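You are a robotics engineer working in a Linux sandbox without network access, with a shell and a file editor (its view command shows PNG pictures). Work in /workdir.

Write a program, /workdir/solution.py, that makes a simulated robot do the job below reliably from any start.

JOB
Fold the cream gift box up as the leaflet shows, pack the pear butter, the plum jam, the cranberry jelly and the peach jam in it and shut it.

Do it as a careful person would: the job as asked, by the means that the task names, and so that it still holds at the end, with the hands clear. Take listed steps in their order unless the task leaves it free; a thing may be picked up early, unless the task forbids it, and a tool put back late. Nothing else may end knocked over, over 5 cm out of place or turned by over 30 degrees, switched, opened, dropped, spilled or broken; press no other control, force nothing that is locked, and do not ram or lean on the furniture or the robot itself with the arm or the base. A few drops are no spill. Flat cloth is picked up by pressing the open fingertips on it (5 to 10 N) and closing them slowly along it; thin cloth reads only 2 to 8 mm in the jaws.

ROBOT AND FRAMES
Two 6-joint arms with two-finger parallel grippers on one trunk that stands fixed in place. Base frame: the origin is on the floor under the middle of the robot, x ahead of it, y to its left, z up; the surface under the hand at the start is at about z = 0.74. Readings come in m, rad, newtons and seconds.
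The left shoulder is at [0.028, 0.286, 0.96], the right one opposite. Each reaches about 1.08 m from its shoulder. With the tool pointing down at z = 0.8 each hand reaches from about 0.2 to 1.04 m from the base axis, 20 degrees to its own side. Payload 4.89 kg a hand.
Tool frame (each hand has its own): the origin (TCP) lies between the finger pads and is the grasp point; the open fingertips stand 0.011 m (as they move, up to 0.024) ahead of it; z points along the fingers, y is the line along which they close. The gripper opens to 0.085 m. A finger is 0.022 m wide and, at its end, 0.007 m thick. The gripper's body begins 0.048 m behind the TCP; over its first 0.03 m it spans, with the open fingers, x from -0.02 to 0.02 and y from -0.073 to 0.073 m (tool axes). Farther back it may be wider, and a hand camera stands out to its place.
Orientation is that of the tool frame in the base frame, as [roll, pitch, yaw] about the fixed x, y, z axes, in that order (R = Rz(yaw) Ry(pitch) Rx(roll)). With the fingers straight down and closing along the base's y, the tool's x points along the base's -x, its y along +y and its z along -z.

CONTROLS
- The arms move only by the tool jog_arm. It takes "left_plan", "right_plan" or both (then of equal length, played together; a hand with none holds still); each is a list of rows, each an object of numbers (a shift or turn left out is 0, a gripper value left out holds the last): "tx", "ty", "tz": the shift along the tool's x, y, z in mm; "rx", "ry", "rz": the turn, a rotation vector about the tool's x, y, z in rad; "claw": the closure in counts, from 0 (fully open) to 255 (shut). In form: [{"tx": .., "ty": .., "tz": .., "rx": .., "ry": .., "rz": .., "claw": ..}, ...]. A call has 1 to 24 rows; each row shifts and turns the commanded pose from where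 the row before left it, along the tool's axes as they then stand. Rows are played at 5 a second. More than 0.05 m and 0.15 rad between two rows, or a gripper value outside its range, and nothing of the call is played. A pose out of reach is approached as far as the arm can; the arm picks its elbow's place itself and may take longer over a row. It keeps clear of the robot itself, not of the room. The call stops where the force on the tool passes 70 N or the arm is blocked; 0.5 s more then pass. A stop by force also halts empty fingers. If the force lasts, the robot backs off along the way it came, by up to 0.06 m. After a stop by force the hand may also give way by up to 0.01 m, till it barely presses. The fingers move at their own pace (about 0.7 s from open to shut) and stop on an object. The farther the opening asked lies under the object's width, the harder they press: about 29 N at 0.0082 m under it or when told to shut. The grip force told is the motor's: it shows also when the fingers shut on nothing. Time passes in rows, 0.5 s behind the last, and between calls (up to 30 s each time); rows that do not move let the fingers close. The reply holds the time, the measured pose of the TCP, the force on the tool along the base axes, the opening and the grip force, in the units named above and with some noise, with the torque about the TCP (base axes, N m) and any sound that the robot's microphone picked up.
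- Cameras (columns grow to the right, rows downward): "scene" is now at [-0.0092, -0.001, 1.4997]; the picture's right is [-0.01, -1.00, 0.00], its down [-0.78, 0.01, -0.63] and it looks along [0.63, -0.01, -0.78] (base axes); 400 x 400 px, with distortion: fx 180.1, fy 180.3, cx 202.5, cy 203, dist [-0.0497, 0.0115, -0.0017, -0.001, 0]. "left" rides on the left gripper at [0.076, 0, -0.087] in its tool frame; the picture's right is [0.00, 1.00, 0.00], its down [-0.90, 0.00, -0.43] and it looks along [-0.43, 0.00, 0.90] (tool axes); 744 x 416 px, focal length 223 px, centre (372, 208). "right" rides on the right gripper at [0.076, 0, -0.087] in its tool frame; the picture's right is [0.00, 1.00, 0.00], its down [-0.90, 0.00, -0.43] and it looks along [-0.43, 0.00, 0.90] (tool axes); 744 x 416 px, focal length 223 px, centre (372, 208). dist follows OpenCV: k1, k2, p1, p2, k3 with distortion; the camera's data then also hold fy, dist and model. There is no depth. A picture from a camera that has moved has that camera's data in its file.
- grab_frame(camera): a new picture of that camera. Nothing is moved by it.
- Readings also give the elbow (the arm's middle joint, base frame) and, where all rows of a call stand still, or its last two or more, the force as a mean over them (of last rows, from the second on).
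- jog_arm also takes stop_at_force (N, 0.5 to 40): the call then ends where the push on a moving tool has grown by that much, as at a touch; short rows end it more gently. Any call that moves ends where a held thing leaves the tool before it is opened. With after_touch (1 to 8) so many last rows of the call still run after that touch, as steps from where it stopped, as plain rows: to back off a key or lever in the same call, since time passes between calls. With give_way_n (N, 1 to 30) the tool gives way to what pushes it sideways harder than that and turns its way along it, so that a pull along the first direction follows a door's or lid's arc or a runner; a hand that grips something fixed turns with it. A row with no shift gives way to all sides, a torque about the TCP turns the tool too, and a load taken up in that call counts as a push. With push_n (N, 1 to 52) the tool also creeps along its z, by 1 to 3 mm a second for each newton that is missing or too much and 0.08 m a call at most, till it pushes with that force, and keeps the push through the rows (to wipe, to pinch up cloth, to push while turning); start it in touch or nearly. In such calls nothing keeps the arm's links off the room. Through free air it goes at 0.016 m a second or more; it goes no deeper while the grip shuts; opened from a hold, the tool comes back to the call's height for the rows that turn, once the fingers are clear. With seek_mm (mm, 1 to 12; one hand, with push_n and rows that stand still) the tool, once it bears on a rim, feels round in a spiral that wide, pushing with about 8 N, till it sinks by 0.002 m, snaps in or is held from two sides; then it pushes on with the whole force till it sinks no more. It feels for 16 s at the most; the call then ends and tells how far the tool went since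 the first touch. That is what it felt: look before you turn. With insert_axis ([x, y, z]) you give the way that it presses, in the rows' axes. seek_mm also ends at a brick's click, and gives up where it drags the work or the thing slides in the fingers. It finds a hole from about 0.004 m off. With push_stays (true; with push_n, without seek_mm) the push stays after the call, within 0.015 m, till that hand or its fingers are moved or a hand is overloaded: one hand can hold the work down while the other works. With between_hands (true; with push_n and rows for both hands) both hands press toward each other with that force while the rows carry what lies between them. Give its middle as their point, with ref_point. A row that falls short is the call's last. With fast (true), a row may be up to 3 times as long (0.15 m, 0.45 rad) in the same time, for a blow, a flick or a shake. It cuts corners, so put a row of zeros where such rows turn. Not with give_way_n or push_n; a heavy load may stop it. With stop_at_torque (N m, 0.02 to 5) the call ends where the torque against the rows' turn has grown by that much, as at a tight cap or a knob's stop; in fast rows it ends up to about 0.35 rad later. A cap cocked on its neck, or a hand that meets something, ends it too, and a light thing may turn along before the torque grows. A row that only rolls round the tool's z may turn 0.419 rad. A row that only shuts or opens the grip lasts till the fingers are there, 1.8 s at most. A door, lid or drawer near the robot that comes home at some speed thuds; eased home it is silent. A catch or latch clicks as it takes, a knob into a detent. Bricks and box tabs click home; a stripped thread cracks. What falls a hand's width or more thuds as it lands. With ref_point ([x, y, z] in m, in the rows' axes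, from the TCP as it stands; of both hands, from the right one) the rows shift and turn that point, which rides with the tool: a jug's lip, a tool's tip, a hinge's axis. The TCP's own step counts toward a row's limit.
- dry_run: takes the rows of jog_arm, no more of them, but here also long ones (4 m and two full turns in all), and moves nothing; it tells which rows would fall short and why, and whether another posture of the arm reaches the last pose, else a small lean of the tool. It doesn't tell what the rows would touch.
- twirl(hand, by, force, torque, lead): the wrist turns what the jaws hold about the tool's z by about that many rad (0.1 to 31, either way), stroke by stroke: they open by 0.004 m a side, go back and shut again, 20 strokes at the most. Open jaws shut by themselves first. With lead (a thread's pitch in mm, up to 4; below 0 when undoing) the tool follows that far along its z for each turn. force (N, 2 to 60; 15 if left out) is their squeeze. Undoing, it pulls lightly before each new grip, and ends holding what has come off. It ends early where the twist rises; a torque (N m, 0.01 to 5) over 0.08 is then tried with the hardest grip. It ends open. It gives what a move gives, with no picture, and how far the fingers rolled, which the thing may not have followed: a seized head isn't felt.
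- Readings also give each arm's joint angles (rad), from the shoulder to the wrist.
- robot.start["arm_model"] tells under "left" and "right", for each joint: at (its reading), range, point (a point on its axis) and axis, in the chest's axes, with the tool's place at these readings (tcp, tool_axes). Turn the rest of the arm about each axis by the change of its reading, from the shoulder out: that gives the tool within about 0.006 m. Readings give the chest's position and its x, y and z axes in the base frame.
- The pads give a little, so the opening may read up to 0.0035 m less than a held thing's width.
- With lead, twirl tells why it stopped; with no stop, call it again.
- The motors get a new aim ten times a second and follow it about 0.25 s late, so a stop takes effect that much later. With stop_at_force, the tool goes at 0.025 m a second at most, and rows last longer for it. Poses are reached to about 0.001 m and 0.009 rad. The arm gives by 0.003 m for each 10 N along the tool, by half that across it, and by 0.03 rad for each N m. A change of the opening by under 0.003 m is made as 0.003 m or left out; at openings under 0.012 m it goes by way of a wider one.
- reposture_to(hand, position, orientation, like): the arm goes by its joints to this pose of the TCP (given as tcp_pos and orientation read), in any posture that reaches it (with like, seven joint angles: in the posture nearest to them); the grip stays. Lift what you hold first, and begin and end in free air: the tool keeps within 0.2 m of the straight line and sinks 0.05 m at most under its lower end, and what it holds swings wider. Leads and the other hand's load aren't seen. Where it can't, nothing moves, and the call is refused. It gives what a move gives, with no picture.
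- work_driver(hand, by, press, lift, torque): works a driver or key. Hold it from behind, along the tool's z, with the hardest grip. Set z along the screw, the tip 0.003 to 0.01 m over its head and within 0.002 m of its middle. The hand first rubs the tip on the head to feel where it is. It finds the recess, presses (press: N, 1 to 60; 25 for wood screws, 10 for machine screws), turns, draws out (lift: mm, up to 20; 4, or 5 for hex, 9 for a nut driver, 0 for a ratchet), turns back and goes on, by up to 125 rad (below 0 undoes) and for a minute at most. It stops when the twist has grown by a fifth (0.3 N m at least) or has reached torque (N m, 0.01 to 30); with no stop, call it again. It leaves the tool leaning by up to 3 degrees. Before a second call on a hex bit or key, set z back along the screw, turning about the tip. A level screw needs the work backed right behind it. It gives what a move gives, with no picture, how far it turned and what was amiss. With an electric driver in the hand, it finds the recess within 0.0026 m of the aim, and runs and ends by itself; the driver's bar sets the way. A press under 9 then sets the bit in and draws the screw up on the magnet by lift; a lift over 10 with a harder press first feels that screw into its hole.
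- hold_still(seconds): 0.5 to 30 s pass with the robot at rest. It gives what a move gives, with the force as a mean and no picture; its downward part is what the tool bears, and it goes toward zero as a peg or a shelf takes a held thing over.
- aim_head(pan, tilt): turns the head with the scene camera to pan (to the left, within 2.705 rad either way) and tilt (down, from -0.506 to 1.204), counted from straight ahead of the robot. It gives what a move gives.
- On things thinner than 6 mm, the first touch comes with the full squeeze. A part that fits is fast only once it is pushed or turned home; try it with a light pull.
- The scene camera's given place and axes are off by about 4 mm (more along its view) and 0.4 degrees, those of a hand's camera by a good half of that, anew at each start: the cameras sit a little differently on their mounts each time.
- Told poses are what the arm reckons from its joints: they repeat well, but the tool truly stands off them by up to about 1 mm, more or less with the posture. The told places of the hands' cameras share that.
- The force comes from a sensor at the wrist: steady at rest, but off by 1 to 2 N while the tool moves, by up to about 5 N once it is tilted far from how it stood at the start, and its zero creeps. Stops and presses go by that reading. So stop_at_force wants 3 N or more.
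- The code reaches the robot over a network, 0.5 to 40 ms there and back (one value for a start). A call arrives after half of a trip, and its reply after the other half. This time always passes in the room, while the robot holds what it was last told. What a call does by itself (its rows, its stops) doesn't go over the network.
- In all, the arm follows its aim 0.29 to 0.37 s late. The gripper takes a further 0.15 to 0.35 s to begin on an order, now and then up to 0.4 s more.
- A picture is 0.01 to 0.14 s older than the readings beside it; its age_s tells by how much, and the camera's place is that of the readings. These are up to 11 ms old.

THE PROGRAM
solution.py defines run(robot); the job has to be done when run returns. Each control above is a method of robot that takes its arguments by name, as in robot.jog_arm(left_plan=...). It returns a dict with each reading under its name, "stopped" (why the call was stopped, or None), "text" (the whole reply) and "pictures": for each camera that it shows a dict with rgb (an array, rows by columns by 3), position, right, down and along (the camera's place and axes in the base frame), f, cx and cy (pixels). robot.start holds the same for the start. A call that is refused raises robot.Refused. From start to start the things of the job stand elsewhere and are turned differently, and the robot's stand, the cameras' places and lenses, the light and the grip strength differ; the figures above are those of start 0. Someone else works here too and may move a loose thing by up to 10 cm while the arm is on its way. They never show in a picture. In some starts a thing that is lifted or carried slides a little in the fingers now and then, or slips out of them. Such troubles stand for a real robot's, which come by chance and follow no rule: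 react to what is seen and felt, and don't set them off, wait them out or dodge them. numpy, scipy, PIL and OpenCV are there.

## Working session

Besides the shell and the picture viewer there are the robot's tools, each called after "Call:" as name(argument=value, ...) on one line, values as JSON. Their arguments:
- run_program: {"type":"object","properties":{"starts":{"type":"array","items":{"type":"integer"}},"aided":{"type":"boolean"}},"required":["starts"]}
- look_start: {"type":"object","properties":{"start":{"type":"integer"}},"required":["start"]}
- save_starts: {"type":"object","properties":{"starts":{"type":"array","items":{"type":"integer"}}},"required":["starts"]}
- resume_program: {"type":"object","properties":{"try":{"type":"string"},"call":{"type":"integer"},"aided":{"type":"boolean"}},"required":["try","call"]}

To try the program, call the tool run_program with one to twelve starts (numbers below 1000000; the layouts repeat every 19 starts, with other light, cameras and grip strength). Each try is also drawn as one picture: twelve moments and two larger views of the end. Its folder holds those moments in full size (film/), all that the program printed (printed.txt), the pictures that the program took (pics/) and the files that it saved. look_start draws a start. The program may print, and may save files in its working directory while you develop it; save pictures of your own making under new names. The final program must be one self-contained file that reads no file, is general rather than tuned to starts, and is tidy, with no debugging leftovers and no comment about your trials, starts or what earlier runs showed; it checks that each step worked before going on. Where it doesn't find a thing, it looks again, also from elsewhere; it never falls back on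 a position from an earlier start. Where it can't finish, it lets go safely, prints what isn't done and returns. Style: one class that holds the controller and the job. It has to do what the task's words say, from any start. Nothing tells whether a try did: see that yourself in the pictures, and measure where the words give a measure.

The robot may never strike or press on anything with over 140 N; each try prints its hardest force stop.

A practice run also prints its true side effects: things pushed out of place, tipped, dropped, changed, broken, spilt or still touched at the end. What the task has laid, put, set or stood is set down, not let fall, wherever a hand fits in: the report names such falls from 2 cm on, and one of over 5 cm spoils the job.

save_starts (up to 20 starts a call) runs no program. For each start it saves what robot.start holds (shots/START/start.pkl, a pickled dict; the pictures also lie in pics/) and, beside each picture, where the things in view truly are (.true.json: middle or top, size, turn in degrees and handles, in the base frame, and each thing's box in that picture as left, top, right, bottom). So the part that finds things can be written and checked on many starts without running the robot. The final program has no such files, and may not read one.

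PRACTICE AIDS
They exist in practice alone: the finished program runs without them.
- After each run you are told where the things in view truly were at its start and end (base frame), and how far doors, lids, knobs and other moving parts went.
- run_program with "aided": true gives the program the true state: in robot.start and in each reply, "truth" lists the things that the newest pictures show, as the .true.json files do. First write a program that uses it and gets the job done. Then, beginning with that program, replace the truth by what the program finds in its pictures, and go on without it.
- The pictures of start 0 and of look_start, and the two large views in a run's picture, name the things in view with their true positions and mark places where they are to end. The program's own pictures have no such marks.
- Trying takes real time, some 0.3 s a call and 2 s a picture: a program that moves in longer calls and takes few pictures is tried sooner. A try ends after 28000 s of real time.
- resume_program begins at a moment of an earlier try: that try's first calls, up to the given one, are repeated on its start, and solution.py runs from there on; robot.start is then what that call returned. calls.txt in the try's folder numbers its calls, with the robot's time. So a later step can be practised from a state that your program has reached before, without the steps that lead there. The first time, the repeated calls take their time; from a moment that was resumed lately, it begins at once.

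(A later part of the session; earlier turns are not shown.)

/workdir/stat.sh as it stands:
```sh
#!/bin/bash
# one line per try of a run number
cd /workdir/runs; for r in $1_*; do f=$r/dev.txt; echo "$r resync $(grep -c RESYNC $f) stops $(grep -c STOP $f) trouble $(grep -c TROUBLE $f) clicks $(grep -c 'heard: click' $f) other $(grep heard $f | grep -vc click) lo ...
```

Call:
run_program(starts=[19,22,23,24,25,27,28,29,34,35], aided=true)

```text
start 19: the program ran to its end; ended at 900 s after 416 calls; force stops 0; side effects: none; picture: runs/043_start19/film.png
truly, at the start (base frame, m): cream gift box middle [0.728, -0.051, 0.741], turned -121.0 degrees; pear butter middle [0.838, 0.172, 0.758], turned -126.0 degrees; cream gift box inside top [0.732, -0.053, 0.742], turned -121.0 degrees; plum jam middle [0.696, 0.325, 0.758], turned 133.0 degrees; cranberry jelly middle [0.625, -0.306, 0.758], turned 127.0 degrees; peach jam middle [0.842, -0.298, 0.758], turned -54.0 degrees; cream gift box left front ear middle [0.717, 0.094, 0.741], turned to -0.0 degrees (shut 90.0, open 0.0); cream gift box front wall middle [0.654, -0.006, 0.741], turned to 0.0 degrees (shut 90.0, open 0.0); cream gift box left wall top middle [0.812, 0.086, 0.741], turned to 0.0 degrees (shut 90.0, open 0.0); cream gift box left outer wall middle [0.794, 0.058, 0.741], turned to -0.0 degrees (shut 90.0, open 0.0); cream gift box left inner wall middle [0.829, 0.114, 0.741], turned to 0.0 degrees (shut 90.0, open 0.0); cream gift box right inner wall middle [0.628, -0.216, 0.741], turned to 0.0 degrees (shut 90.0, open 0.0); cream gift box right wall top middle [0.645, -0.188, 0.741], turned to 0.0 degrees (shut 90.0, open 0.0); cream gift box right back ear middle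 [0.74, -0.196, 0.741], turned to 0.0 degrees (shut 90.0, open 0.0); cream gift box right outer wall middle [0.662, -0.159, 0.741], turned to -0.0 degrees (shut 90.0, open 0.0); cream gift box right lid wing middle [0.819, -0.236, 0.741], turned to 0.0 degrees (shut 90.0, open 0.0)
truly, at the end (base frame, m): cream gift box left wall top middle [0.704, 0.094, 0.803], turned to 87.7 degrees (shut 90.0, open 0.0); cream gift box right wall top middle [0.7, -0.093, 0.803], turned to 88.5 degrees (shut 90.0, open 0.0); cream gift box left outer wall middle [0.704, 0.097, 0.772], turned to 89.6 degrees (shut 90.0, open 0.0); cream gift box right outer wall middle [0.7, -0.095, 0.772], turned to 89.6 degrees (shut 90.0, open 0.0); cream gift box right lid wing middle [0.7, -0.087, 0.778], turned to 88.3 degrees (shut 90.0, open 0.0); cream gift box left inner wall middle [0.704, 0.092, 0.773], turned to 91.8 degrees (shut 90.0, open 0.0); cream gift box right inner wall middle [0.7, -0.091, 0.773], turned to 91.5 degrees (shut 90.0, open 0.0); cream gift box lid middle [0.702, 0.001, 0.801], turned to 90.9 degrees (shut 90.0, open 0.0); cream gift box front wall middle [0.646, 0.002, 0.772], turned to 89.2 degrees (shut 90.0, open 0.0); cream gift box tuck flap middle [0.648, 0.002, 0.771], turned to 88.7 degrees (shut 90.0, open 0.0)
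truly, parts that move: cream gift box left front ear turns from 90 (shut) to 0 (open) degrees: -0 at the start, -22.7 to 151.1 on the way, 89.5 at the end; cream gift box front wall turns from 90 (shut) to 0 (open) degrees: 0 at the start, 0 to 147.3 on the way, 89.2 at the end; cream gift box left wall top turns from 90 (shut) to 0 (open) degrees: 0 at the start, -0.9 to 104.2 on the way, 87.7 at the end; cream gift box left outer wall turns from 90 (shut) to 0 (open) degrees: -0 at the start, -0.1 to 90.4 on the way, 89.6 at the end; cream gift box left inner wall turns from 90 (shut) to 0 (open) degrees: 0 at the start, 0 to 92.4 on the way, 91.8 at the end; cream gift box right inner wall turns from 90 (shut) to 0 (open) degrees: 0 at the start, 0 to 93.9 on the way, 91.5 at the end; cream gift box right wall top turns from 90 (shut) to 0 (open) degrees: 0 at the start, 0 to 104.1 on the way, 88.5 at the end; cream gift box right back ear turns from 90 (shut) to 0 (open) degrees: 0 at the start, -24.7 to 148.7 on the way, 89.5 at the end
The box is folded, packed and shut.

start 22: the program ran to its end; ended at 915 s after 426 calls; force stops 0; side effects: none; picture: runs/043_start22/film.png
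truly, at the start (base frame, m): cream gift box middle [0.717, 0.041, 0.741], turned -115.0 degrees; pear butter middle [0.916, 0.381, 0.758], turned 136.0 degrees; cream gift box inside top [0.721, 0.039, 0.742], turned -115.0 degrees; plum jam middle [0.811, 0.269, 0.758], turned 153.0 degrees; cranberry jelly middle [0.892, -0.279, 0.758], turned 65.0 degrees; peach jam middle [0.777, -0.367, 0.758], turned 146.0 degrees; cream gift box right inner wall middle [0.637, -0.135, 0.741], turned to 0.0 degrees (shut 90.0, open 0.0); cream gift box right wall top middle [0.65, -0.105, 0.741], turned to 0.0 degrees (shut 90.0, open 0.0); cream gift box right outer wall middle [0.664, -0.075, 0.741], turned to -0.0 degrees (shut 90.0, open 0.0); cream gift box right front ear middle [0.59, -0.031, 0.741], turned to -0.0 degrees (shut 90.0, open 0.0); cream gift box right back ear middle [0.745, -0.102, 0.741], turned to 0.0 degrees (shut 90.0, open 0.0); cream gift box left front ear middle [0.688, 0.184, 0.741], turned to -0.0 degrees (shut 90.0, open 0.0); cream gift box front wall middle [0.638, 0.077, 0.741], turned to 0.0 degrees (shut 90.0, open 0.0); cream gift box right lid wing middle [0.829, -0.132, 0.741], turned to 0.0 degrees (shut 90.0, open 0.0); cream gift box left wall top middle [0.783, 0.187, 0.741], turned to 0.0 degrees (shut 90.0, open 0.0); cream gift box left outer wall middle [0.77, 0.156, 0.741], turned to -0.0 degrees (shut 90.0, open 0.0)
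truly, at the end (base frame, m): cream gift box right wall top middle [0.698, -0.088, 0.803], turned to 89.9 degrees (shut 90.0, open 0.0); cream gift box left wall top middle [0.697, 0.099, 0.803], turned to 87.3 degrees (shut 90.0, open 0.0); cream gift box right outer wall middle [0.698, -0.091, 0.772], turned to 89.6 degrees (shut 90.0, open 0.0); cream gift box right lid wing middle [0.697, -0.083, 0.778], turned to 88.3 degrees (shut 90.0, open 0.0); cream gift box right inner wall middle [0.698, -0.086, 0.773], turned to 90.1 degrees (shut 90.0, open 0.0); cream gift box left outer wall middle [0.697, 0.101, 0.772], turned to 89.6 degrees (shut 90.0, open 0.0); cream gift box left inner wall middle [0.697, 0.096, 0.773], turned to 92.3 degrees (shut 90.0, open 0.0); cream gift box lid middle [0.697, 0.005, 0.801], turned to 91.0 degrees (shut 90.0, open 0.0); cream gift box front wall middle [0.641, 0.005, 0.772], turned to 89.2 degrees (shut 90.0, open 0.0); cream gift box tuck flap middle [0.643, 0.005, 0.771], turned to 88.6 degrees (shut 90.0, open 0.0); cream gift box back wall middle [0.753, 0.006, 0.772], turned to 91.2 degrees (shut 90.0, open 0.0)
truly, parts that move: cream gift box right inner wall turns from 90 (shut) to 0 (open) degrees: 0 at the start, 0 to 98.3 on the way, 90.1 at the end; cream gift box right wall top turns from 90 (shut) to 0 (open) degrees: 0 at the start, 0 to 103.5 on the way, 89.9 at the end; cream gift box right outer wall turns from 90 (shut) to 0 (open) degrees: -0 at the start, -0.1 to 90.4 on the way, 89.6 at the end; cream gift box right front ear turns from 90 (shut) to 0 (open) degrees: -0 at the start, -27.7 to 149.3 on the way, 89.5 at the end; cream gift box right back ear turns from 90 (shut) to 0 (open) degrees: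 0 at the start, -27.6 to 152.4 on the way, 89.5 at the end; cream gift box left front ear turns from 90 (shut) to 0 (open) degrees: -0 at the start, -27.7 to 151.7 on the way, 89.5 at the end; cream gift box front wall turns from 90 (shut) to 0 (open) degrees: 0 at the start, 0 to 149.4 on the way, 89.2 at the end; cream gift box right lid wing turns from 90 (shut) to 0 (open) degrees: 0 at the start, -0.1 to 92.9 on the way, 88.3 at the end
[413] check failed: lid_is_shut 
The box is folded, packed and shut.

start 23: the program ran to its end; ended at 880 s after 400 calls; force stops 0; side effects: none; picture: runs/043_start23/film.png
truly, at the start (base frame, m): cream gift box middle [0.664, -0.123, 0.741], turned -95.0 degrees; pear butter middle [0.653, 0.338, 0.758], turned -14.0 degrees; cream gift box inside top [0.668, -0.124, 0.742], turned -95.0 degrees; plum jam middle [0.601, 0.222, 0.758], turned 136.0 degrees; cranberry jelly middle [0.767, -0.443, 0.758], turned -163.0 degrees; peach jam middle [0.834, -0.356, 0.758], turned -119.0 degrees; cream gift box right inner wall middle [0.647, -0.316, 0.741], turned to 0.0 degrees (shut 90.0, open 0.0); cream gift box right wall top middle [0.65, -0.283, 0.741], turned to 0.0 degrees (shut 90.0, open 0.0); cream gift box right front ear middle [0.569, -0.233, 0.741], turned to -0.0 degrees (shut 90.0, open 0.0); cream gift box right outer wall middle [0.653, -0.25, 0.741], turned to -0.0 degrees (shut 90.0, open 0.0); cream gift box left front ear middle [0.59, 0.002, 0.741], turned to -0.0 degrees (shut 90.0, open 0.0); cream gift box left inner wall middle [0.682, 0.069, 0.741], turned to 0.0 degrees (shut 90.0, open 0.0); cream gift box left wall top middle [0.679, 0.036, 0.741], turned to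 0.0 degrees (shut 90.0, open 0.0); cream gift box right back ear middle [0.739, -0.248, 0.741], turned to 0.0 degrees (shut 90.0, open 0.0); cream gift box left outer wall middle [0.676, 0.003, 0.741], turned to -0.0 degrees (shut 90.0, open 0.0); cream gift box front wall middle [0.578, -0.116, 0.741], turned to 0.0 degrees (shut 90.0, open 0.0)
truly, at the end (base frame, m): cream gift box left wall top middle [0.701, 0.098, 0.803], turned to 88.8 degrees (shut 90.0, open 0.0); cream gift box right wall top middle [0.695, -0.09, 0.803], turned to 90.4 degrees (shut 90.0, open 0.0); cream gift box left outer wall middle [0.701, 0.1, 0.772], turned to 89.6 degrees (shut 90.0, open 0.0); cream gift box right outer wall middle [0.695, -0.092, 0.772], turned to 89.6 degrees (shut 90.0, open 0.0); cream gift box right lid wing middle [0.695, -0.084, 0.778], turned to 88.4 degrees (shut 90.0, open 0.0); cream gift box left inner wall middle [0.701, 0.095, 0.773], turned to 90.6 degrees (shut 90.0, open 0.0); cream gift box right inner wall middle [0.695, -0.087, 0.772], turned to 89.6 degrees (shut 90.0, open 0.0); cream gift box lid middle [0.698, 0.004, 0.801], turned to 90.9 degrees (shut 90.0, open 0.0); cream gift box front wall middle [0.642, 0.006, 0.772], turned to 89.2 degrees (shut 90.0, open 0.0); cream gift box tuck flap middle [0.644, 0.006, 0.771], turned to 88.7 degrees (shut 90.0, open 0.0); cream gift box back wall middle [0.753, 0.002, 0.772], turned to 91.2 degrees (shut 90.0, open 0.0); leaflet middle [1.065, -0.248, 0.873], turned -107.0 degrees
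truly, parts that move: cream gift box right inner wall turns from 90 (shut) to 0 (open) degrees: 0 at the start, 0 to 93 on the way, 89.6 at the end; cream gift box right wall top turns from 90 (shut) to 0 (open) degrees: 0 at the start, 0 to 103.6 on the way, 90.4 at the end; cream gift box right front ear turns from 90 (shut) to 0 (open) degrees: -0 at the start, -24.3 to 151.3 on the way, 89.5 at the end; cream gift box right outer wall turns from 90 (shut) to 0 (open) degrees: -0 at the start, -0.1 to 90.4 on the way, 89.6 at the end; cream gift box left front ear turns from 90 (shut) to 0 (open) degrees: -0 at the start, -24.3 to 153.3 on the way, 89.5 at the end; cream gift box left inner wall turns from 90 (shut) to 0 (open) degrees: 0 at the start, 0 to 95.6 on the way, 90.6 at the end; cream gift box left wall top turns from 90 (shut) to 0 (open) degrees: 0 at the start, -0.9 to 103.8 on the way, 88.8 at the end; cream gift box right back ear turns from 90 (shut) to 0 (open) degrees: 0 at the start, -27.5 to 150.6 on the way, 89.5 at the end
The box is folded, packed and shut.

start 24: the program ran to its end; ended at 888 s after 410 calls; force stops 0; side effects: none; picture: runs/043_start24/film.png
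truly, at the start (base frame, m): cream gift box middle [0.657, 0.034, 0.741], turned -78.0 degrees; pear butter middle [0.562, 0.263, 0.758], turned 137.0 degrees; cream gift box inside top [0.661, 0.035, 0.742], turned -78.0 degrees; plum jam middle [0.617, 0.338, 0.758], turned 9.0 degrees; cranberry jelly middle [0.667, -0.317, 0.758], turned -90.0 degrees; peach jam middle [0.842, -0.254, 0.758], turned -174.0 degrees; cream gift box right inner wall middle [0.699, -0.154, 0.741], turned to 0.0 degrees (shut 90.0, open 0.0); cream gift box right wall top middle [0.691, -0.122, 0.741], turned to 0.0 degrees (shut 90.0, open 0.0); cream gift box right outer wall middle [0.684, -0.09, 0.741], turned to -0.0 degrees (shut 90.0, open 0.0); cream gift box right front ear middle [0.599, -0.099, 0.741], turned to -0.0 degrees (shut 90.0, open 0.0); cream gift box left inner wall middle [0.615, 0.223, 0.741], turned to 0.0 degrees (shut 90.0, open 0.0); cream gift box left wall top middle [0.622, 0.191, 0.741], turned to 0.0 degrees (shut 90.0, open 0.0); cream gift box left outer wall middle [0.63, 0.159, 0.741], turned to -0.0 degrees (shut 90.0, open 0.0); cream gift box right back ear middle [0.766, -0.062, 0.741], turned to 0.0 degrees (shut 90.0, open 0.0); cream gift box left front ear middle [0.548, 0.131, 0.741], turned to -0.0 degrees (shut 90.0, open 0.0); cream gift box left back ear middle [0.715, 0.168, 0.741], turned to 0.0 degrees (shut 90.0, open 0.0)
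truly, at the end (base frame, m): cream gift box left wall top middle [0.698, 0.1, 0.803], turned to 88.7 degrees (shut 90.0, open 0.0); cream gift box right wall top middle [0.699, -0.088, 0.803], turned to 89.4 degrees (shut 90.0, open 0.0); cream gift box left outer wall middle [0.697, 0.102, 0.772], turned to 89.6 degrees (shut 90.0, open 0.0); cream gift box right outer wall middle [0.699, -0.09, 0.772], turned to 89.6 degrees (shut 90.0, open 0.0); cream gift box right lid wing middle [0.698, -0.082, 0.778], turned to 88.3 degrees (shut 90.0, open 0.0); cream gift box left inner wall middle [0.698, 0.097, 0.773], turned to 90.7 degrees (shut 90.0, open 0.0); cream gift box right inner wall middle [0.698, -0.085, 0.773], turned to 90.6 degrees (shut 90.0, open 0.0); cream gift box lid middle [0.698, 0.006, 0.801], turned to 90.9 degrees (shut 90.0, open 0.0); cream gift box front wall middle [0.642, 0.006, 0.772], turned to 89.2 degrees (shut 90.0, open 0.0); cream gift box tuck flap middle [0.644, 0.006, 0.771], turned to 88.7 degrees (shut 90.0, open 0.0); cream gift box back wall middle [0.753, 0.006, 0.772], turned to 91.2 degrees (shut 90.0, open 0.0); leaflet middle [1.063, -0.124, 0.873], turned -102.0 degrees
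truly, parts that move: cream gift box right inner wall turns from 90 (shut) to 0 (open) degrees: 0 at the start, 0 to 94.1 on the way, 90.6 at the end; cream gift box right wall top turns from 90 (shut) to 0 (open) degrees: 0 at the start, 0 to 103.6 on the way, 89.4 at the end; cream gift box right outer wall turns from 90 (shut) to 0 (open) degrees: -0 at the start, -0.1 to 90.4 on the way, 89.6 at the end; cream gift box right front ear turns from 90 (shut) to 0 (open) degrees: -0 at the start, -24.9 to 150.9 on the way, 89.5 at the end; cream gift box left inner wall turns from 90 (shut) to 0 (open) degrees: 0 at the start, 0 to 101.8 on the way, 90.7 at the end; cream gift box left wall top turns from 90 (shut) to 0 (open) degrees: 0 at the start, -0.8 to 103.7 on the way, 88.7 at the end; cream gift box left outer wall turns from 90 (shut) to 0 (open) degrees: -0 at the start, -0.1 to 90.4 on the way, 89.6 at the end; cream gift box right back ear turns from 90 (shut) to 0 (open) degrees: 0 at the start, -27.6 to 152.1 on the way, 89.5 at the end
The box is folded, packed and shut.

start 25: the program ran to its end; ended at 855 s after 384 calls; force stops 0; side effects: none; picture: runs/043_start25/film.png
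truly, at the start (base frame, m): cream gift box middle [0.748, 0.066, 0.741], turned -151.0 degrees; pear butter middle [0.855, 0.331, 0.758], turned 129.0 degrees; cream gift box inside top [0.75, 0.063, 0.742], turned -151.0 degrees; plum jam middle [0.587, 0.333, 0.758], turned 100.0 degrees; cranberry jelly middle [0.71, -0.33, 0.758], turned 113.0 degrees; peach jam middle [0.608, -0.28, 0.758], turned -167.0 degrees; cream gift box right lid wing middle [0.736, -0.14, 0.741], turned to 0.0 degrees (shut 90.0, open 0.0); cream gift box right back ear middle [0.687, -0.066, 0.741], turned to 0.0 degrees (shut 90.0, open 0.0); cream gift box right front ear middle [0.603, 0.083, 0.741], turned to -0.0 degrees (shut 90.0, open 0.0); cream gift box front wall middle [0.706, 0.142, 0.741], turned to 0.0 degrees (shut 90.0, open 0.0); cream gift box right inner wall middle [0.579, -0.028, 0.741], turned to 0.0 degrees (shut 90.0, open 0.0); cream gift box tuck flap middle [0.873, -0.157, 0.741], turned to -0.0 degrees (shut 90.0, open 0.0); cream gift box right wall top middle [0.608, -0.012, 0.741], turned to 0.0 degrees (shut 90.0, open 0.0); cream gift box lid middle [0.832, -0.085, 0.741], turned to -0.0 degrees (shut 90.0, open 0.0); cream gift box right outer wall middle [0.637, 0.004, 0.741], turned to -0.0 degrees (shut 90.0, open 0.0); cream gift box back wall middle [0.791, -0.01, 0.741], turned to -0.0 degrees (shut 90.0, open 0.0)
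truly, at the end (base frame, m): cream gift box right wall top middle [0.695, -0.084, 0.803], turned to 88.0 degrees (shut 90.0, open 0.0); cream gift box left wall top middle [0.698, 0.104, 0.803], turned to 88.2 degrees (shut 90.0, open 0.0); cream gift box right outer wall middle [0.695, -0.086, 0.772], turned to 89.6 degrees (shut 90.0, open 0.0); cream gift box right lid wing middle [0.695, -0.078, 0.778], turned to 88.3 degrees (shut 90.0, open 0.0); cream gift box left outer wall middle [0.698, 0.106, 0.772], turned to 89.6 degrees (shut 90.0, open 0.0); cream gift box right inner wall middle [0.695, -0.081, 0.773], turned to 92.0 degrees (shut 90.0, open 0.0); cream gift box left inner wall middle [0.698, 0.101, 0.773], turned to 91.3 degrees (shut 90.0, open 0.0); cream gift box lid middle [0.697, 0.01, 0.801], turned to 90.9 degrees (shut 90.0, open 0.0); cream gift box front wall middle [0.64, 0.011, 0.772], turned to 89.2 degrees (shut 90.0, open 0.0); cream gift box tuck flap middle [0.642, 0.011, 0.771], turned to 88.7 degrees (shut 90.0, open 0.0); cream gift box back wall middle [0.752, 0.009, 0.772], turned to 91.2 degrees (shut 90.0, open 0.0)
truly, parts that move: cream gift box right lid wing turns from 90 (shut) to 0 (open) degrees: 0 at the start, 0 to 94.1 on the way, 88.3 at the end; cream gift box right back ear turns from 90 (shut) to 0 (open) degrees: 0 at the start, -25.6 to 150 on the way, 89.5 at the end; cream gift box right front ear turns from 90 (shut) to 0 (open) degrees: -0 at the start, -27.7 to 149.5 on the way, 89.5 at the end; cream gift box front wall turns from 90 (shut) to 0 (open) degrees: 0 at the start, 0 to 149.1 on the way, 89.2 at the end; cream gift box right inner wall turns from 90 (shut) to 0 (open) degrees: 0 at the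 start, 0 to 93.8 on the way, 92 at the end; cream gift box tuck flap turns from 90 (shut) to 0 (open) degrees: -0 at the start, -0 to 112.3 on the way, 88.7 at the end; cream gift box right wall top turns from 90 (shut) to 0 (open) degrees: 0 at the start, 0 to 104.2 on the way, 88 at the end; cream gift box lid turns from 90 (shut) to 0 (open) degrees: -0 at the start, -28.6 to 90.9 on the way, 90.9 at the end
The box is folded, packed and shut.

start 27: the program ran to its end; ended at 741 s after 344 calls; force stops 0; side effects: none; picture: runs/043_start27/film.png
truly, at the start (base frame, m): cream gift box middle [0.755, -0.08, 0.741], turned -127.0 degrees; pear butter middle [0.69, 0.292, 0.758], turned 21.0 degrees; cream gift box inside top [0.758, -0.082, 0.742], turned -127.0 degrees; plum jam middle [0.712, 0.359, 0.758], turned 68.0 degrees; cranberry jelly middle [0.841, -0.232, 0.76], turned -46.0 degrees; peach jam middle [0.83, -0.449, 0.758], turned 55.0 degrees; cream gift box right wall top middle [0.659, -0.208, 0.741], turned to -0.0 degrees (shut 90.0, open 0.0); cream gift box right inner wall middle [0.639, -0.234, 0.741], turned to -0.0 degrees (shut 90.0, open 0.0); cream gift box right back ear middle [0.752, -0.225, 0.741], turned to 0.0 degrees (shut 90.0, open 0.0); cream gift box right outer wall middle [0.679, -0.181, 0.741], turned to 0.0 degrees (shut 90.0, open 0.0); cream gift box right lid wing middle [0.828, -0.273, 0.741], turned to 0.0 degrees (shut 90.0, open 0.0); cream gift box right front ear middle [0.616, -0.123, 0.741], turned to 0.0 degrees (shut 90.0, open 0.0); cream gift box back wall middle [0.825, -0.132, 0.741], turned to -0.0 degrees (shut 90.0, open 0.0); cream gift box lid middle [0.893,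 -0.183, 0.741], turned to 0.0 degrees (shut 90.0, open 0.0); cream gift box front wall middle [0.686, -0.028, 0.741], turned to 0.0 degrees (shut 90.0, open 0.0); cream gift box tuck flap middle [0.959, -0.233, 0.741], turned to 0.0 degrees (shut 90.0, open 0.0)
truly, at the end (base frame, m): cream gift box middle [0.587, 0.002, 0.741], turned -94.0 degrees; pear butter middle [0.69, 0.292, 0.758], turned 21.0 degrees; cream gift box inside top [0.591, 0.002, 0.742], turned -94.0 degrees; plum jam middle [0.712, 0.359, 0.758], turned 68.0 degrees; cranberry jelly middle [0.739, -0.325, 0.758], turned -45.0 degrees; peach jam middle [0.83, -0.449, 0.758], turned 55.0 degrees; cream gift box left lid wing middle [0.654, 0.109, 0.859], turned to 0.0 degrees (shut 90.0, open 0.0); cream gift box right lid wing middle [0.639, -0.112, 0.859], turned to 0.0 degrees (shut 90.0, open 0.0); cream gift box left wall top middle [0.593, 0.096, 0.804], turned to 74.2 degrees (shut 90.0, open 0.0); cream gift box right wall top middle [0.58, -0.091, 0.803], turned to 89.1 degrees (shut 90.0, open 0.0); cream gift box right outer wall middle [0.58, -0.093, 0.772], turned to 89.6 degrees (shut 90.0, open 0.0); cream gift box left outer wall middle [0.594, 0.098, 0.772], turned to 89.5 degrees (shut 90.0, open 0.0); cream gift box right inner wall middle [0.58, -0.089, 0.773], turned to 91.3 degrees (shut 90.0, open 0.0); cream gift box left inner wall middle [0.593, 0.092, 0.774], turned to 102.0 degrees (shut 90.0, open 0.0); cream gift box left back ear middle [0.625, 0.094, 0.771], turned to 89.5 degrees (shut 90.0, open 0.0); cream gift box right back ear middle [0.612, -0.093, 0.771], turned to 89.5 degrees (shut 90.0, open 0.0)
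truly, parts that move: cream gift box right wall top turns from 90 (shut) to 0 (open) degrees: -0 at the start, -0 to 103.6 on the way, 89.1 at the end; cream gift box right inner wall turns from 90 (shut) to 0 (open) degrees: -0 at the start, -0 to 100.7 on the way, 91.3 at the end; cream gift box right back ear turns from 90 (shut) to 0 (open) degrees: 0 at the start, -27.6 to 154.1 on the way, 89.5 at the end; cream gift box right outer wall turns from 90 (shut) to 0 (open) degrees: 0 at the start, -0.1 to 90.4 on the way, 89.6 at the end; cream gift box right lid wing turns from 90 (shut) to 0 (open) degrees: 0 at the start, 0 to 0 on the way, 0 at the end; cream gift box right front ear turns from 90 (shut) to 0 (open) degrees: 0 at the start, -27.7 to 148.1 on the way, 89.5 at the end; cream gift box back wall turns from 90 (shut) to 0 (open) degrees: -0 at the start, -0.9 to 152.5 on the way, 88.6 at the end; cream gift box lid turns from 90 (shut) to 0 (open) degrees: 0 at the start, -5 to 5.9 on the way, -1 at the end
[272] check failed: side_is_locked (-1,)
[290] check failed: side_is_locked (-1,)
[308] check failed: side_is_locked (-1,)
[326] check failed: side_is_locked (-1,)
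[344] check failed: side_is_locked (-1,)
Not done: lock the left wall; slide the box back from the edge; pack the pear butter; pack the plum jam; pack the cranberry jelly; pack the peach jam; fold the tuck flap; shut the lid.

start 28: the program ran to its end; ended at 877 s after 412 calls; force stops 0; side effects: none; picture: runs/043_start28/film.png
truly, at the start (base frame, m): cream gift box middle [0.714, -0.012, 0.741], turned -94.0 degrees; pear butter middle [0.808, 0.287, 0.758], turned -96.0 degrees; cream gift box inside top [0.718, -0.013, 0.742], turned -94.0 degrees; plum jam middle [0.698, 0.325, 0.758], turned 41.0 degrees; cranberry jelly middle [0.938, -0.223, 0.758], turned 78.0 degrees; peach jam middle [0.758, -0.276, 0.758], turned 95.0 degrees; cream gift box right front ear middle [0.621, -0.125, 0.741], turned to -0.0 degrees (shut 90.0, open 0.0); cream gift box right inner wall middle [0.702, -0.205, 0.741], turned to 0.0 degrees (shut 90.0, open 0.0); cream gift box right wall top middle [0.704, -0.172, 0.741], turned to 0.0 degrees (shut 90.0, open 0.0); cream gift box right outer wall middle [0.706, -0.139, 0.741], turned to -0.0 degrees (shut 90.0, open 0.0); cream gift box front wall middle [0.627, -0.007, 0.741], turned to 0.0 degrees (shut 90.0, open 0.0); cream gift box right back ear middle [0.792, -0.136, 0.741], turned to 0.0 degrees (shut 90.0, open 0.0); cream gift box left inner wall middle [0.726, 0.18, 0.741], turned to 0.0 degrees (shut 90.0, open 0.0); cream gift box left wall top middle [0.724, 0.148, 0.741], turned to 0.0 degrees (shut 90.0, open 0.0); cream gift box left front ear middle [0.636, 0.111, 0.741], turned to -0.0 degrees (shut 90.0, open 0.0); cream gift box left outer wall middle [0.722, 0.114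, 0.741], turned to -0.0 degrees (shut 90.0, open 0.0)
truly, at the end (base frame, m): cream gift box right wall top middle [0.696, -0.089, 0.803], turned to 89.8 degrees (shut 90.0, open 0.0); cream gift box left wall top middle [0.695, 0.098, 0.803], turned to 89.2 degrees (shut 90.0, open 0.0); cream gift box right outer wall middle [0.696, -0.092, 0.772], turned to 89.6 degrees (shut 90.0, open 0.0); cream gift box right lid wing middle [0.696, -0.084, 0.778], turned to 88.3 degrees (shut 90.0, open 0.0); cream gift box right inner wall middle [0.696, -0.087, 0.773], turned to 90.2 degrees (shut 90.0, open 0.0); cream gift box left outer wall middle [0.695, 0.1, 0.772], turned to 89.6 degrees (shut 90.0, open 0.0); cream gift box left inner wall middle [0.695, 0.095, 0.773], turned to 90.2 degrees (shut 90.0, open 0.0); cream gift box lid middle [0.695, 0.004, 0.801], turned to 90.9 degrees (shut 90.0, open 0.0); cream gift box front wall middle [0.639, 0.004, 0.772], turned to 89.2 degrees (shut 90.0, open 0.0); cream gift box tuck flap middle [0.641, 0.004, 0.771], turned to 88.7 degrees (shut 90.0, open 0.0); cream gift box back wall middle [0.751, 0.005, 0.772], turned to 91.2 degrees (shut 90.0, open 0.0)
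truly, parts that move: cream gift box right front ear turns from 90 (shut) to 0 (open) degrees: -0 at the start, -23.1 to 149.1 on the way, 89.5 at the end; cream gift box right inner wall turns from 90 (shut) to 0 (open) degrees: 0 at the start, 0 to 107.2 on the way, 90.2 at the end; cream gift box right wall top turns from 90 (shut) to 0 (open) degrees: 0 at the start, 0 to 103.4 on the way, 89.8 at the end; cream gift box right outer wall turns from 90 (shut) to 0 (open) degrees: -0 at the start, -0.1 to 90.4 on the way, 89.6 at the end; cream gift box front wall turns from 90 (shut) to 0 (open) degrees: 0 at the start, 0 to 147.4 on the way, 89.2 at the end; cream gift box right back ear turns from 90 (shut) to 0 (open) degrees: 0 at the start, -27.6 to 154 on the way, 89.5 at the end; cream gift box left inner wall turns from 90 (shut) to 0 (open) degrees: 0 at the start, 0 to 103.9 on the way, 90.2 at the end; cream gift box left wall top turns from 90 (shut) to 0 (open) degrees: 0 at the start, -0.9 to 103.6 on the way, 89.2 at the end
The box is folded, packed and shut.

start 29: the program ran to its end; ended at 897 s after 428 calls; force stops 0; side effects: none; picture: runs/043_start29/film.png
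truly, at the start (base frame, m): cream gift box middle [0.745, 0.062, 0.741], turned -28.0 degrees; pear butter middle [0.665, 0.287, 0.758], turned -72.0 degrees; cream gift box inside top [0.747, 0.065, 0.742], turned -28.0 degrees; plum jam middle [0.78, 0.411, 0.758], turned -122.0 degrees; cranberry jelly middle [0.706, -0.196, 0.758], turned -115.0 degrees; peach jam middle [0.832, -0.261, 0.758], turned 88.0 degrees; cream gift box left inner wall middle [0.575, 0.153, 0.741], turned to -0.0 degrees (shut 90.0, open 0.0); cream gift box left wall top middle [0.604, 0.137, 0.741], turned to -0.0 degrees (shut 90.0, open 0.0); cream gift box left back ear middle [0.681, 0.193, 0.741], turned to 0.0 degrees (shut 90.0, open 0.0); cream gift box left outer wall middle [0.633, 0.122, 0.741], turned to -0.0 degrees (shut 90.0, open 0.0); cream gift box left lid wing middle [0.73, 0.268, 0.741], turned to 0.0 degrees (shut 90.0, open 0.0); cream gift box left front ear middle [0.601, 0.042, 0.741], turned to -0.0 degrees (shut 90.0, open 0.0); cream gift box back wall middle [0.786, 0.139, 0.741], turned to -0.0 degrees (shut 90.0, open 0.0); cream gift box lid middle [0.827, 0.214, 0.741], turned to -0.0 degrees (shut 90.0, open 0.0); cream gift box front wall middle [0.704, -0.015, 0.741], turned to 0.0 degrees (shut 90.0, open 0.0); cream gift box right front ear middle [0.809, -0.069, 0.741], turned to -0.0 degrees (shut 90.0, open 0.0)
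truly, at the end (base frame, m): cream gift box left wall top middle [0.693, 0.096, 0.803], turned to 88.8 degrees (shut 90.0, open 0.0); cream gift box right wall top middle [0.706, -0.091, 0.803], turned to 88.7 degrees (shut 90.0, open 0.0); cream gift box left outer wall middle [0.693, 0.098, 0.772], turned to 89.6 degrees (shut 90.0, open 0.0); cream gift box left inner wall middle [0.693, 0.093, 0.773], turned to 90.5 degrees (shut 90.0, open 0.0); cream gift box right outer wall middle [0.706, -0.093, 0.772], turned to 89.6 degrees (shut 90.0, open 0.0); cream gift box right lid wing middle [0.705, -0.086, 0.778], turned to 88.3 degrees (shut 90.0, open 0.0); cream gift box right inner wall middle [0.706, -0.089, 0.773], turned to 91.4 degrees (shut 90.0, open 0.0); cream gift box lid middle [0.7, 0.002, 0.801], turned to 90.9 degrees (shut 90.0, open 0.0); cream gift box front wall middle [0.643, -0.002, 0.772], turned to 89.2 degrees (shut 90.0, open 0.0); cream gift box tuck flap middle [0.645, -0.002, 0.771], turned to 88.7 degrees (shut 90.0, open 0.0)
truly, parts that move: cream gift box left inner wall turns from 90 (shut) to 0 (open) degrees: -0 at the start, -0 to 95.3 on the way, 90.5 at the end; cream gift box left wall top turns from 90 (shut) to 0 (open) degrees: -0 at the start, -1 to 103.9 on the way, 88.8 at the end; cream gift box left back ear turns from 90 (shut) to 0 (open) degrees: 0 at the start, -27.6 to 157.3 on the way, 89.5 at the end; cream gift box left outer wall turns from 90 (shut) to 0 (open) degrees: -0 at the start, -0.1 to 90.4 on the way, 89.6 at the end; cream gift box left lid wing turns from 90 (shut) to 0 (open) degrees: 0 at the start, -0.2 to 93.3 on the way, 89 at the end; cream gift box left front ear turns from 90 (shut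) to 0 (open) degrees: -0 at the start, -27.7 to 148.6 on the way, 89.5 at the end; cream gift box back wall turns from 90 (shut) to 0 (open) degrees: -0 at the start, -1.1 to 152.1 on the way, 91.2 at the end; cream gift box lid turns from 90 (shut) to 0 (open) degrees: -0 at the start, -28 to 90.9 on the way, 90.9 at the end
Trouble: the pear butter was not gripped.
The box is folded, packed and shut.

start 34: the program ran to its end; ended at 906 s after 434 calls; force stops 0; side effects: none; picture: runs/043_start34/film.png
truly, at the start (base frame, m): cream gift box middle [0.692, 0.137, 0.741], turned -79.0 degrees; pear butter middle [0.589, 0.495, 0.758], turned -23.0 degrees; cream gift box inside top [0.696, 0.138, 0.742], turned -79.0 degrees; plum jam middle [0.713, 0.383, 0.758], turned -5.0 degrees; cranberry jelly middle [0.745, -0.167, 0.758], turned -39.0 degrees; peach jam middle [0.657, -0.279, 0.758], turned 96.0 degrees; cream gift box left inner wall middle [0.654, 0.327, 0.741], turned to 0.0 degrees (shut 90.0, open 0.0); cream gift box left wall top middle [0.66, 0.295, 0.741], turned to 0.0 degrees (shut 90.0, open 0.0); cream gift box left front ear middle [0.585, 0.237, 0.741], turned to -0.0 degrees (shut 90.0, open 0.0); cream gift box left outer wall middle [0.667, 0.262, 0.741], turned to -0.0 degrees (shut 90.0, open 0.0); cream gift box left back ear middle [0.752, 0.27, 0.741], turned to 0.0 degrees (shut 90.0, open 0.0); cream gift box right inner wall middle [0.73, -0.052, 0.741], turned to 0.0 degrees (shut 90.0, open 0.0); cream gift box right wall top middle [0.723, -0.02, 0.741], turned to 0.0 degrees (shut 90.0, open 0.0); cream gift box right front ear middle [0.631, 0.005, 0.741], turned to -0.0 degrees (shut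 90.0, open 0.0); cream gift box front wall middle [0.607, 0.12, 0.741], turned to 0.0 degrees (shut 90.0, open 0.0); cream gift box right outer wall middle [0.717, 0.013, 0.741], turned to -0.0 degrees (shut 90.0, open 0.0)
truly, at the end (base frame, m): cream gift box right wall top middle [0.696, -0.084, 0.803], turned to 87.9 degrees (shut 90.0, open 0.0); cream gift box left wall top middle [0.699, 0.104, 0.803], turned to 87.4 degrees (shut 90.0, open 0.0); cream gift box right outer wall middle [0.696, -0.086, 0.772], turned to 89.6 degrees (shut 90.0, open 0.0); cream gift box right lid wing middle [0.696, -0.078, 0.778], turned to 88.3 degrees (shut 90.0, open 0.0); cream gift box right inner wall middle [0.696, -0.081, 0.773], turned to 92.1 degrees (shut 90.0, open 0.0); cream gift box left outer wall middle [0.699, 0.106, 0.772], turned to 89.6 degrees (shut 90.0, open 0.0); cream gift box left inner wall middle [0.699, 0.101, 0.773], turned to 92.1 degrees (shut 90.0, open 0.0); cream gift box lid middle [0.697, 0.01, 0.801], turned to 91.0 degrees (shut 90.0, open 0.0); cream gift box front wall middle [0.641, 0.011, 0.772], turned to 89.2 degrees (shut 90.0, open 0.0); cream gift box tuck flap middle [0.643, 0.01, 0.771], turned to 88.6 degrees (shut 90.0, open 0.0); cream gift box back wall middle [0.753, 0.009, 0.772], turned to 91.1 degrees (shut 90.0, open 0.0)
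truly, parts that move: cream gift box left inner wall turns from 90 (shut) to 0 (open) degrees: 0 at the start, 0 to 95.4 on the way, 92.1 at the end; cream gift box left wall top turns from 90 (shut) to 0 (open) degrees: 0 at the start, -0.8 to 103.9 on the way, 87.4 at the end; cream gift box left front ear turns from 90 (shut) to 0 (open) degrees: -0 at the start, -27.4 to 151.8 on the way, 89.5 at the end; cream gift box left outer wall turns from 90 (shut) to 0 (open) degrees: -0 at the start, -0.1 to 90.4 on the way, 89.6 at the end; cream gift box left back ear turns from 90 (shut) to 0 (open) degrees: 0 at the start, -27.6 to 153.8 on the way, 89.5 at the end; cream gift box right inner wall turns from 90 (shut) to 0 (open) degrees: 0 at the start, 0 to 92.9 on the way, 92.1 at the end; cream gift box right wall top turns from 90 (shut) to 0 (open) degrees: 0 at the start, 0 to 104 on the way, 87.9 at the end; cream gift box right front ear turns from 90 (shut) to 0 (open) degrees: -0 at the start, -27.4 to 151.4 on the way, 89.5 at the end
The box is folded, packed and shut.

start 35: the program ran to its end; ended at 902 s after 409 calls; force stops 0; side effects: none; picture: runs/043_start35/film.png
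truly, at the start (base frame, m): cream gift box middle [0.754, -0.113, 0.741], turned -87.0 degrees; pear butter middle [0.89, 0.276, 0.758], turned -72.0 degrees; cream gift box inside top [0.758, -0.113, 0.742], turned -87.0 degrees; plum jam middle [0.903, 0.106, 0.758], turned 113.0 degrees; cranberry jelly middle [0.645, -0.498, 0.758], turned 175.0 degrees; peach jam middle [0.634, -0.407, 0.758], turned -24.0 degrees; cream gift box left front ear middle [0.663, 0.001, 0.741], turned to -0.0 degrees (shut 90.0, open 0.0); cream gift box right inner wall middle [0.764, -0.306, 0.741], turned to 0.0 degrees (shut 90.0, open 0.0); cream gift box right front ear middle [0.675, -0.235, 0.741], turned to -0.0 degrees (shut 90.0, open 0.0); cream gift box left inner wall middle [0.745, 0.08, 0.741], turned to 0.0 degrees (shut 90.0, open 0.0); cream gift box right wall top middle [0.762, -0.273, 0.741], turned to 0.0 degrees (shut 90.0, open 0.0); cream gift box left wall top middle [0.746, 0.047, 0.741], turned to 0.0 degrees (shut 90.0, open 0.0); cream gift box right outer wall middle [0.76, -0.24, 0.741], turned to -0.0 degrees (shut 90.0, open 0.0); cream gift box left outer wall middle [0.748, 0.014, 0.741], turned to -0.0 degrees (shut 90.0, open 0.0); cream gift box front wall middle [0.668, -0.117, 0.741], turned to 0.0 degrees (shut 90.0, open 0.0); cream gift box right back ear middle [0.845, -0.227, 0.741], turned to 0.0 degrees (shut 90.0, open 0.0)
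truly, at the end (base frame, m): cream gift box right wall top middle [0.7, -0.09, 0.803], turned to 87.9 degrees (shut 90.0, open 0.0); cream gift box left wall top middle [0.7, 0.098, 0.803], turned to 88.4 degrees (shut 90.0, open 0.0); cream gift box right outer wall middle [0.7, -0.092, 0.772], turned to 89.6 degrees (shut 90.0, open 0.0); cream gift box left outer wall middle [0.7, 0.1, 0.772], turned to 89.6 degrees (shut 90.0, open 0.0); cream gift box right lid wing middle [0.7, -0.084, 0.778], turned to 88.4 degrees (shut 90.0, open 0.0); cream gift box right inner wall middle [0.7, -0.087, 0.773], turned to 92.1 degrees (shut 90.0, open 0.0); cream gift box left inner wall middle [0.7, 0.095, 0.773], turned to 91.0 degrees (shut 90.0, open 0.0); cream gift box lid middle [0.7, 0.004, 0.801], turned to 90.9 degrees (shut 90.0, open 0.0); cream gift box front wall middle [0.644, 0.004, 0.772], turned to 89.2 degrees (shut 90.0, open 0.0); cream gift box tuck flap middle [0.646, 0.004, 0.771], turned to 88.7 degrees (shut 90.0, open 0.0)
truly, parts that move: cream gift box left front ear turns from 90 (shut) to 0 (open) degrees: -0 at the start, -26.7 to 151.2 on the way, 89.5 at the end; cream gift box right inner wall turns from 90 (shut) to 0 (open) degrees: 0 at the start, 0 to 93.9 on the way, 92.1 at the end; cream gift box right front ear turns from 90 (shut) to 0 (open) degrees: -0 at the start, -26.7 to 149.7 on the way, 89.5 at the end; cream gift box left inner wall turns from 90 (shut) to 0 (open) degrees: 0 at the start, 0 to 101.1 on the way, 91 at the end; cream gift box right wall top turns from 90 (shut) to 0 (open) degrees: 0 at the start, 0 to 103.5 on the way, 87.9 at the end; cream gift box left wall top turns from 90 (shut) to 0 (open)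 degrees: 0 at the start, -0.9 to 103.6 on the way, 88.4 at the end; cream gift box right outer wall turns from 90 (shut) to 0 (open) degrees: -0 at the start, -0.1 to 90.4 on the way, 89.6 at the end; cream gift box left outer wall turns from 90 (shut) to 0 (open) degrees: -0 at the start, -0.1 to 90.4 on the way, 89.6 at the end
The box is folded, packed and shut.
```

```bash
cd /workdir; ./stat.sh 043; awk -F'[][]' '$2>=222 && $2<=290' runs/043_start27/dev.txt | grep -v RESYNC | cut -c1-165 | grep -v "l\[.* r\["
```

```text
043_start19 resync 7 stops 2 trouble 0 clicks 2 other 0 look 0.87 fail 0  [-32 26] [-30 -18] [30 30] [ 30 -22] L=90(91) T=76(89) lw=92(89) rw=92(88) B=
043_start22 resync 13 stops 4 trouble 0 clicks 2 other 0 look 0.87 fail 1  [-30 30] [-30 -14] [28 28] [ 30 -16] L=90(91) T=92(89) lw=92(89) rw=92(88) B=
043_start23 resync 17 stops 4 trouble 0 clicks 2 other 0 look 0.91 fail 0  [-32 26] [-30 -20] [28 26] [ 30 -20] L=90(91) T=82(89) lw=92(89) rw=92(88) B=
043_start24 resync 11 stops 3 trouble 0 clicks 2 other 0 look 0.90 fail 0  [-32 26] [-30 -16] [30 26] [ 30 -20] L=89(91) T=75(89) lw=94(89) rw=92(88) B=
043_start25 resync 6 stops 4 trouble 0 clicks 2 other 0 look 0.91 fail 0  [-32 28] [-32 -16] [28 26] [ 28 -20] L=88(91) T=83(89) lw=93(89) rw=91(88) B=
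043_start27 resync 6 stops 3 trouble 0 clicks 1 other 0 look 0.90 fail 5  
043_start28 resync 14 stops 3 trouble 0 clicks 2 other 0 look 0.90 fail 0  [-32 30] [-30 -20] [30 28] [ 30 -18] L=89(91) T=71(89) lw=92(89) rw=92(88) B=
043_start29 resync 13 stops 2 trouble 1 clicks 2 other 0 look 0.89 fail 0  [-32 32] [-30 -14] [30 28] [ 28 -14] L=90(91) T=86(89) lw=92(89) rw=92(88) B=
043_start34 resync 12 stops 4 trouble 0 clicks 2 other 0 look 0.89 fail 0  [-32 30] [-32 -16] [28 26] [ 28 -16] L=89(91) T=75(89) lw=92(89) rw=92(88) B=
043_start35 resync 5 stops 3 trouble 0 clicks 2 other 0 look 0.90 fail 0  [-30 28] [-30 -18] [30 28] [ 30 -18] L=90(91) T=81(89) lw=96(89) rw=92(88) B=
[222] 504s     r[-123.9   -9.3    3.5] F[ 0.8 -3.3 21.7] g0.0 e10.5/7 |  | box [-1.   0.1] -0.2
[223] 507s     l[-207.2  -45.5  -22.8] F[-0.   2.3  0.4] g0.0 e1.8/5 |  | box [-1.   0.1] -0.2
[225] 514s     l[-148.    -8.3   44.8] F[-1.8  1.6  0.5] g0.0 e0.9/5 | lwt=96 liw=10 | box [-1.   0.1] -0.2
[226] 517s     l[-266.5  -53.5   37. ] F[0.8 2.5 0. ] g0.0 e1.1/6 | lwt=53 liw=1 | box [-1.   0.1] -0.2
[227] 521s     r[ 70.1 -20.7 130.4] F[ 0.3 -0.1 -0.1] g0.0 e0.7/6 |  | box [0.  0.1] -0.2
[227] 521s STEP from 214: crease_wall_top (-1,) -> None |  | box [0.  0.1] -0.2
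[231] 527s LOOK 0.93 at 581 3 -90.6 moved 0.5 lwt=55(53) B=91(90) F=89(88) |  | box [-0.5  0.1] -0.4
[232] 531s STEP from 227: folded ({'left wall top': 35},) -> True |  | box [-0.5  0.1] -0.4
[233] 533s     r[ 93.5 -18.3  25.4] F[ 0.7  0.  -0.7] g32.1 e0.6/2 |  | box [-0.5  0.1] -0.4
[234] 536s     r[ 93.7 -18.3  25.2] F[ 0.5 -0.1 -0.4] g6.5 e0.8/2 |  | box [0.5 0.1] 0.6
[235] 539s     l[-234.9  -59.6  -22.5] F[-0.   3.   0.7] g0.0 e1.6/4 |  | box [0.5 0.1] 0.6
[237] 546s     l[-101.5   -7.8   49.2] F[-1.5  1.3  0. ] g0.0 e1.7/9 | lfe=89 low=87 lwt=50 | box [0.5 1.1] -0.4
[238] 548s     l[-194.7  -17.6   53.6] F[-0.8  1.3  0. ] g0.0 e1.6/6 | low=46 | box [0.5 0.1] -0.4
[239] 549s     l[-184.2  -17.6   64.1] F[-1.2  1.6  0. ] g56.7 e1.2/7 |  | box [0.5 0.1] -0.4
[240] 551s     l[-159.7  -17.2   64. ] F[-0.7  1.3  0.5] g56.7 e1.7/7 | lfe=87 | box [0.5 0.1] -0.4
[241] 553s     l[-123.5  -17.7   68.9] F[-0.7  1.9  0. ] g56.7 e1.2/7 | low=57 lwt=58 | box [0.5 0.1] -0.4
[242] 556s     l[-85.8 -17.   55.5] F[-1.5  1.9  1.2] g65.1 e1.8/11 | low=72 lwt=68 liw=3 | box [0.5 0.1] -0.4
[243] 558s     l[-75.1 -17.4  48.7] F[-1.   1.3  0.9] g59.9 e1.8/6 | lfe=89 low=87 lwt=73 | box [0.5 0.1] -0.4
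[244] 560s     l[-73.4 -17.8  44. ] F[-1.   1.   0.8] g53.2 e1.3/7 | lbe=90 low=90 lwt=84 liw=5 | box [0.5 0.1] -0.4
[245] 562s     l[-76.  -17.2  39.7] F[-0.8  1.1  1.3] g46.4 e2.1/4 | lwt=96 liw=7 | box [-0.5  0.1] 0.6
[246] 563s     l[-78.6 -17.2  35.2] F[-1.7  1.4  2.6] g36.7 e0.0/6 | lwt=104 liw=18 | box [0.5 0.1] -0.4
[247] 565s     l[-76.9 -17.5  26.9] F[-3.8  1.2  4.4] g37.5 e1.1/13 | liw=29 | box [0.5 0.1] -0.4
  [248] STOP stopped in row 4 (left hand): the held thing left the tool; the commanded pose i
[249] 568s     r[ 93.8 -18.1  25.2] F[ 2.1 -0.5  1.4] g6.5 e0.8/6 | liw=46 | box [0.5 0.1] 0.6
[250] 569s     l[-80.9 -18.1  14.9] F[-1.5  0.5  0.6] g31.3 e1.3/4 |  | box [0.5 0.1] 0.6
[251] 571s     l[-85.6 -17.1  13.8] F[ 0.4 -0.1  4.2] g20.8 e2.6/6 | liw=59 | box [0.5 1.1] -0.4
[252] 573s     l[-90.8 -17.7  12.7] F[-1.9 -0.1  2.2] g10.8 e0.9/3 | lwt=74 liw=104 | box [0.5 0.1] -0.4
[253] 574s     l[-93.2 -17.7  12.6] F[1.6 0.2 3. ] g7.6 e1.1/4 |  | box [0.5 0.1] -0.4
[254] 581s     l[-93.4 -17.8  12.6] F[1.8 0.6 3.2] g7.6 e1.1/4 |  | box [0.5 0.1] -0.4
[255] 583s     l[-93.3 -17.8  12.6] F[1.1 0.  0.9] g28.4 e1.1/3 | liw=106 | box [-0.5  0.1] -0.4
[256] 584s     l[-93.2 -17.5 107.1] F[ 1.4 -0.1  0.7] g28.4 e0.7/4 |  | box [-0.5  0.1] -0.4
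[257] 586s     l[-91.4   0.2  70. ] F[1.2 0.4 0.6] g0.0 e0.4/4 |  | box [-0.5  0.1] -0.4
[258] 588s     l[-91.4   0.1  64.4] F[-0.1 -2.1 10.3] g0.0 e4.4/3 |  | box [-0.5  0.1] -0.4
[259] 589s     l[-91.4  -0.1 110.3] F[0.8 0.2 0.6] g0.0 e0.5/4 |  | box [-0.5  0.1] -0.4
[260] 591s     l[-91.9 -29.6  70.7] F[1.5 0.2 0.8] g0.0 e1.2/4 |  | box [-0.5  0.1] -0.4
[261] 593s     l[-91.7 -29.9  64.2] F[ 0.1 -2.   9.9] g0.0 e4.3/3 |  | box [-0.5  0.1] -0.4
[262] 594s     l[-91.8 -29.9 110.3] F[1.5 0.2 0.4] g0.0 e0.8/4 |  | box [-0.5  0.1] -0.4
[263] 596s     l[-91.9  19.9  70. ] F[ 1.7 -0.5  0.8] g0.0 e0.9/3 |  | box [-0.5  0.1] -0.4
[264] 598s     l[-91.6  20.1  64.2] F[ 0.2 -2.3  9.9] g0.0 e4.2/5 |  | box [-0.5  0.1] -0.4
[265] 599s     l[-91.9  19.7 110. ] F[ 1.7 -0.5  0.3] g0.0 e1.0/4 | L=-5 | box [-0.5  0.1] -0.4
[266] 601s     r[ 93.4 -18.2  25.1] F[ 0.5 -0.3 -0.6] g27.5 e0.4/4 |  | box [-0.5  1.1] -0.4 tilt 2
[267] 602s     r[ 93.6 -17.8 104.7] F[ 0.7 -0.6 -1.1] g27.5 e0.6/4 | L=-2 | box [-0.5  1.1] -0.4 tilt 2
[267] 602s STEP from 232: lock_side (-1,) -> None |  | box [-0.5  1.1] -0.4 tilt 2
[271] 607s LOOK 0.92 at 582 2 -91.3 moved 1.5 low=89(90) B=89(90) F=89(88) |  | box [-0.5 -0.5] 0.3
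[272] 612s STEP from 267: side_is_locked (-1,) -> False |  | box [-0.5 -0.5] 0.3
[273] 613s     r[ 93.2 -17.2  24.5] F[ 0.5  0.  -0.5] g32.1 e0.9/4 | B=89 | box [-0.5 -0.5] 0.3
[274] 616s     r[ 93.5 -17.9  24.5] F[ 0.6 -0.6  0.1] g6.5 e0.7/4 |  | box [-0.5 -0.5] 0.3
[275] 618s     l[-92.    0.4  69.9] F[ 1.2 -0.3  0.3] g0.0 e1.0/4 |  | box [0.5 0.5] 0.3
[276] 620s     l[-92.1   0.5  64.3] F[ 0.5 -1.9 10. ] g0.0 e4.4/4 |  | box [0.5 0.5] 0.3
[277] 622s     l[-91.7   0.5 110.3] F[ 1.  -0.2  0.8] g0.0 e0.8/4 |  | box [0.5 0.5] 0.3
[278] 623s     l[-92.  -29.9  70.1] F[1.4 0.1 0.8] g0.0 e0.9/4 |  | box [-0.5  0.5] 0.3
[279] 625s     l[-92.  -29.8  64.1] F[ 0.1 -2.  10.3] g0.0 e4.2/4 | liw=104 | box [0.5 0.5] 0.3
[280] 626s     l[-92.2 -29.2 109.7] F[ 1.2 -0.3  0.1] g0.0 e1.4/4 |  | box [0.5 0.5] 0.3
[281] 628s     l[-91.9  20.3  70.1] F[ 1.6 -0.7  0.9] g0.0 e0.9/4 |  | box [0.5 0.5] 0.3
[282] 630s     l[-91.6  20.4  64.2] F[ 0.3 -2.5  9.9] g0.0 e4.2/5 |  | box [0.5 0.5] -0.7
[283] 631s     l[-91.8  20.2 109.8] F[1.  0.1 0.4] g0.0 e0.8/4 | L=-5 | box [0.5 0.5] -0.7
[284] 633s     r[ 93.7 -17.9  24.6] F[ 0.3 -0.5 -0.8] g27.5 e0.8/3 |  | box [-0.6  1.5] -0.7 tilt 1
[285] 634s     r[ 93.8 -17.9 104.7] F[ 0.2 -0.9 -0.8] g27.5 e0.9/5 | L=-2 | box [-0.6  1.5] -0.7 tilt 1
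[285] 634s STEP from 272: lock_side (-1,) -> None |  | box [-0.6  1.5] -0.7 tilt 1
[289] 640s LOOK 0.91 at 585 2 -92.4 moved 2.3 low=89(90) B=89(89) F=89(88) |  | box [-0.5 -0.8] 0.4
[290] 644s STEP from 285: side_is_locked (-1,) -> False |  | box [-0.5 -0.8] 0.4
```

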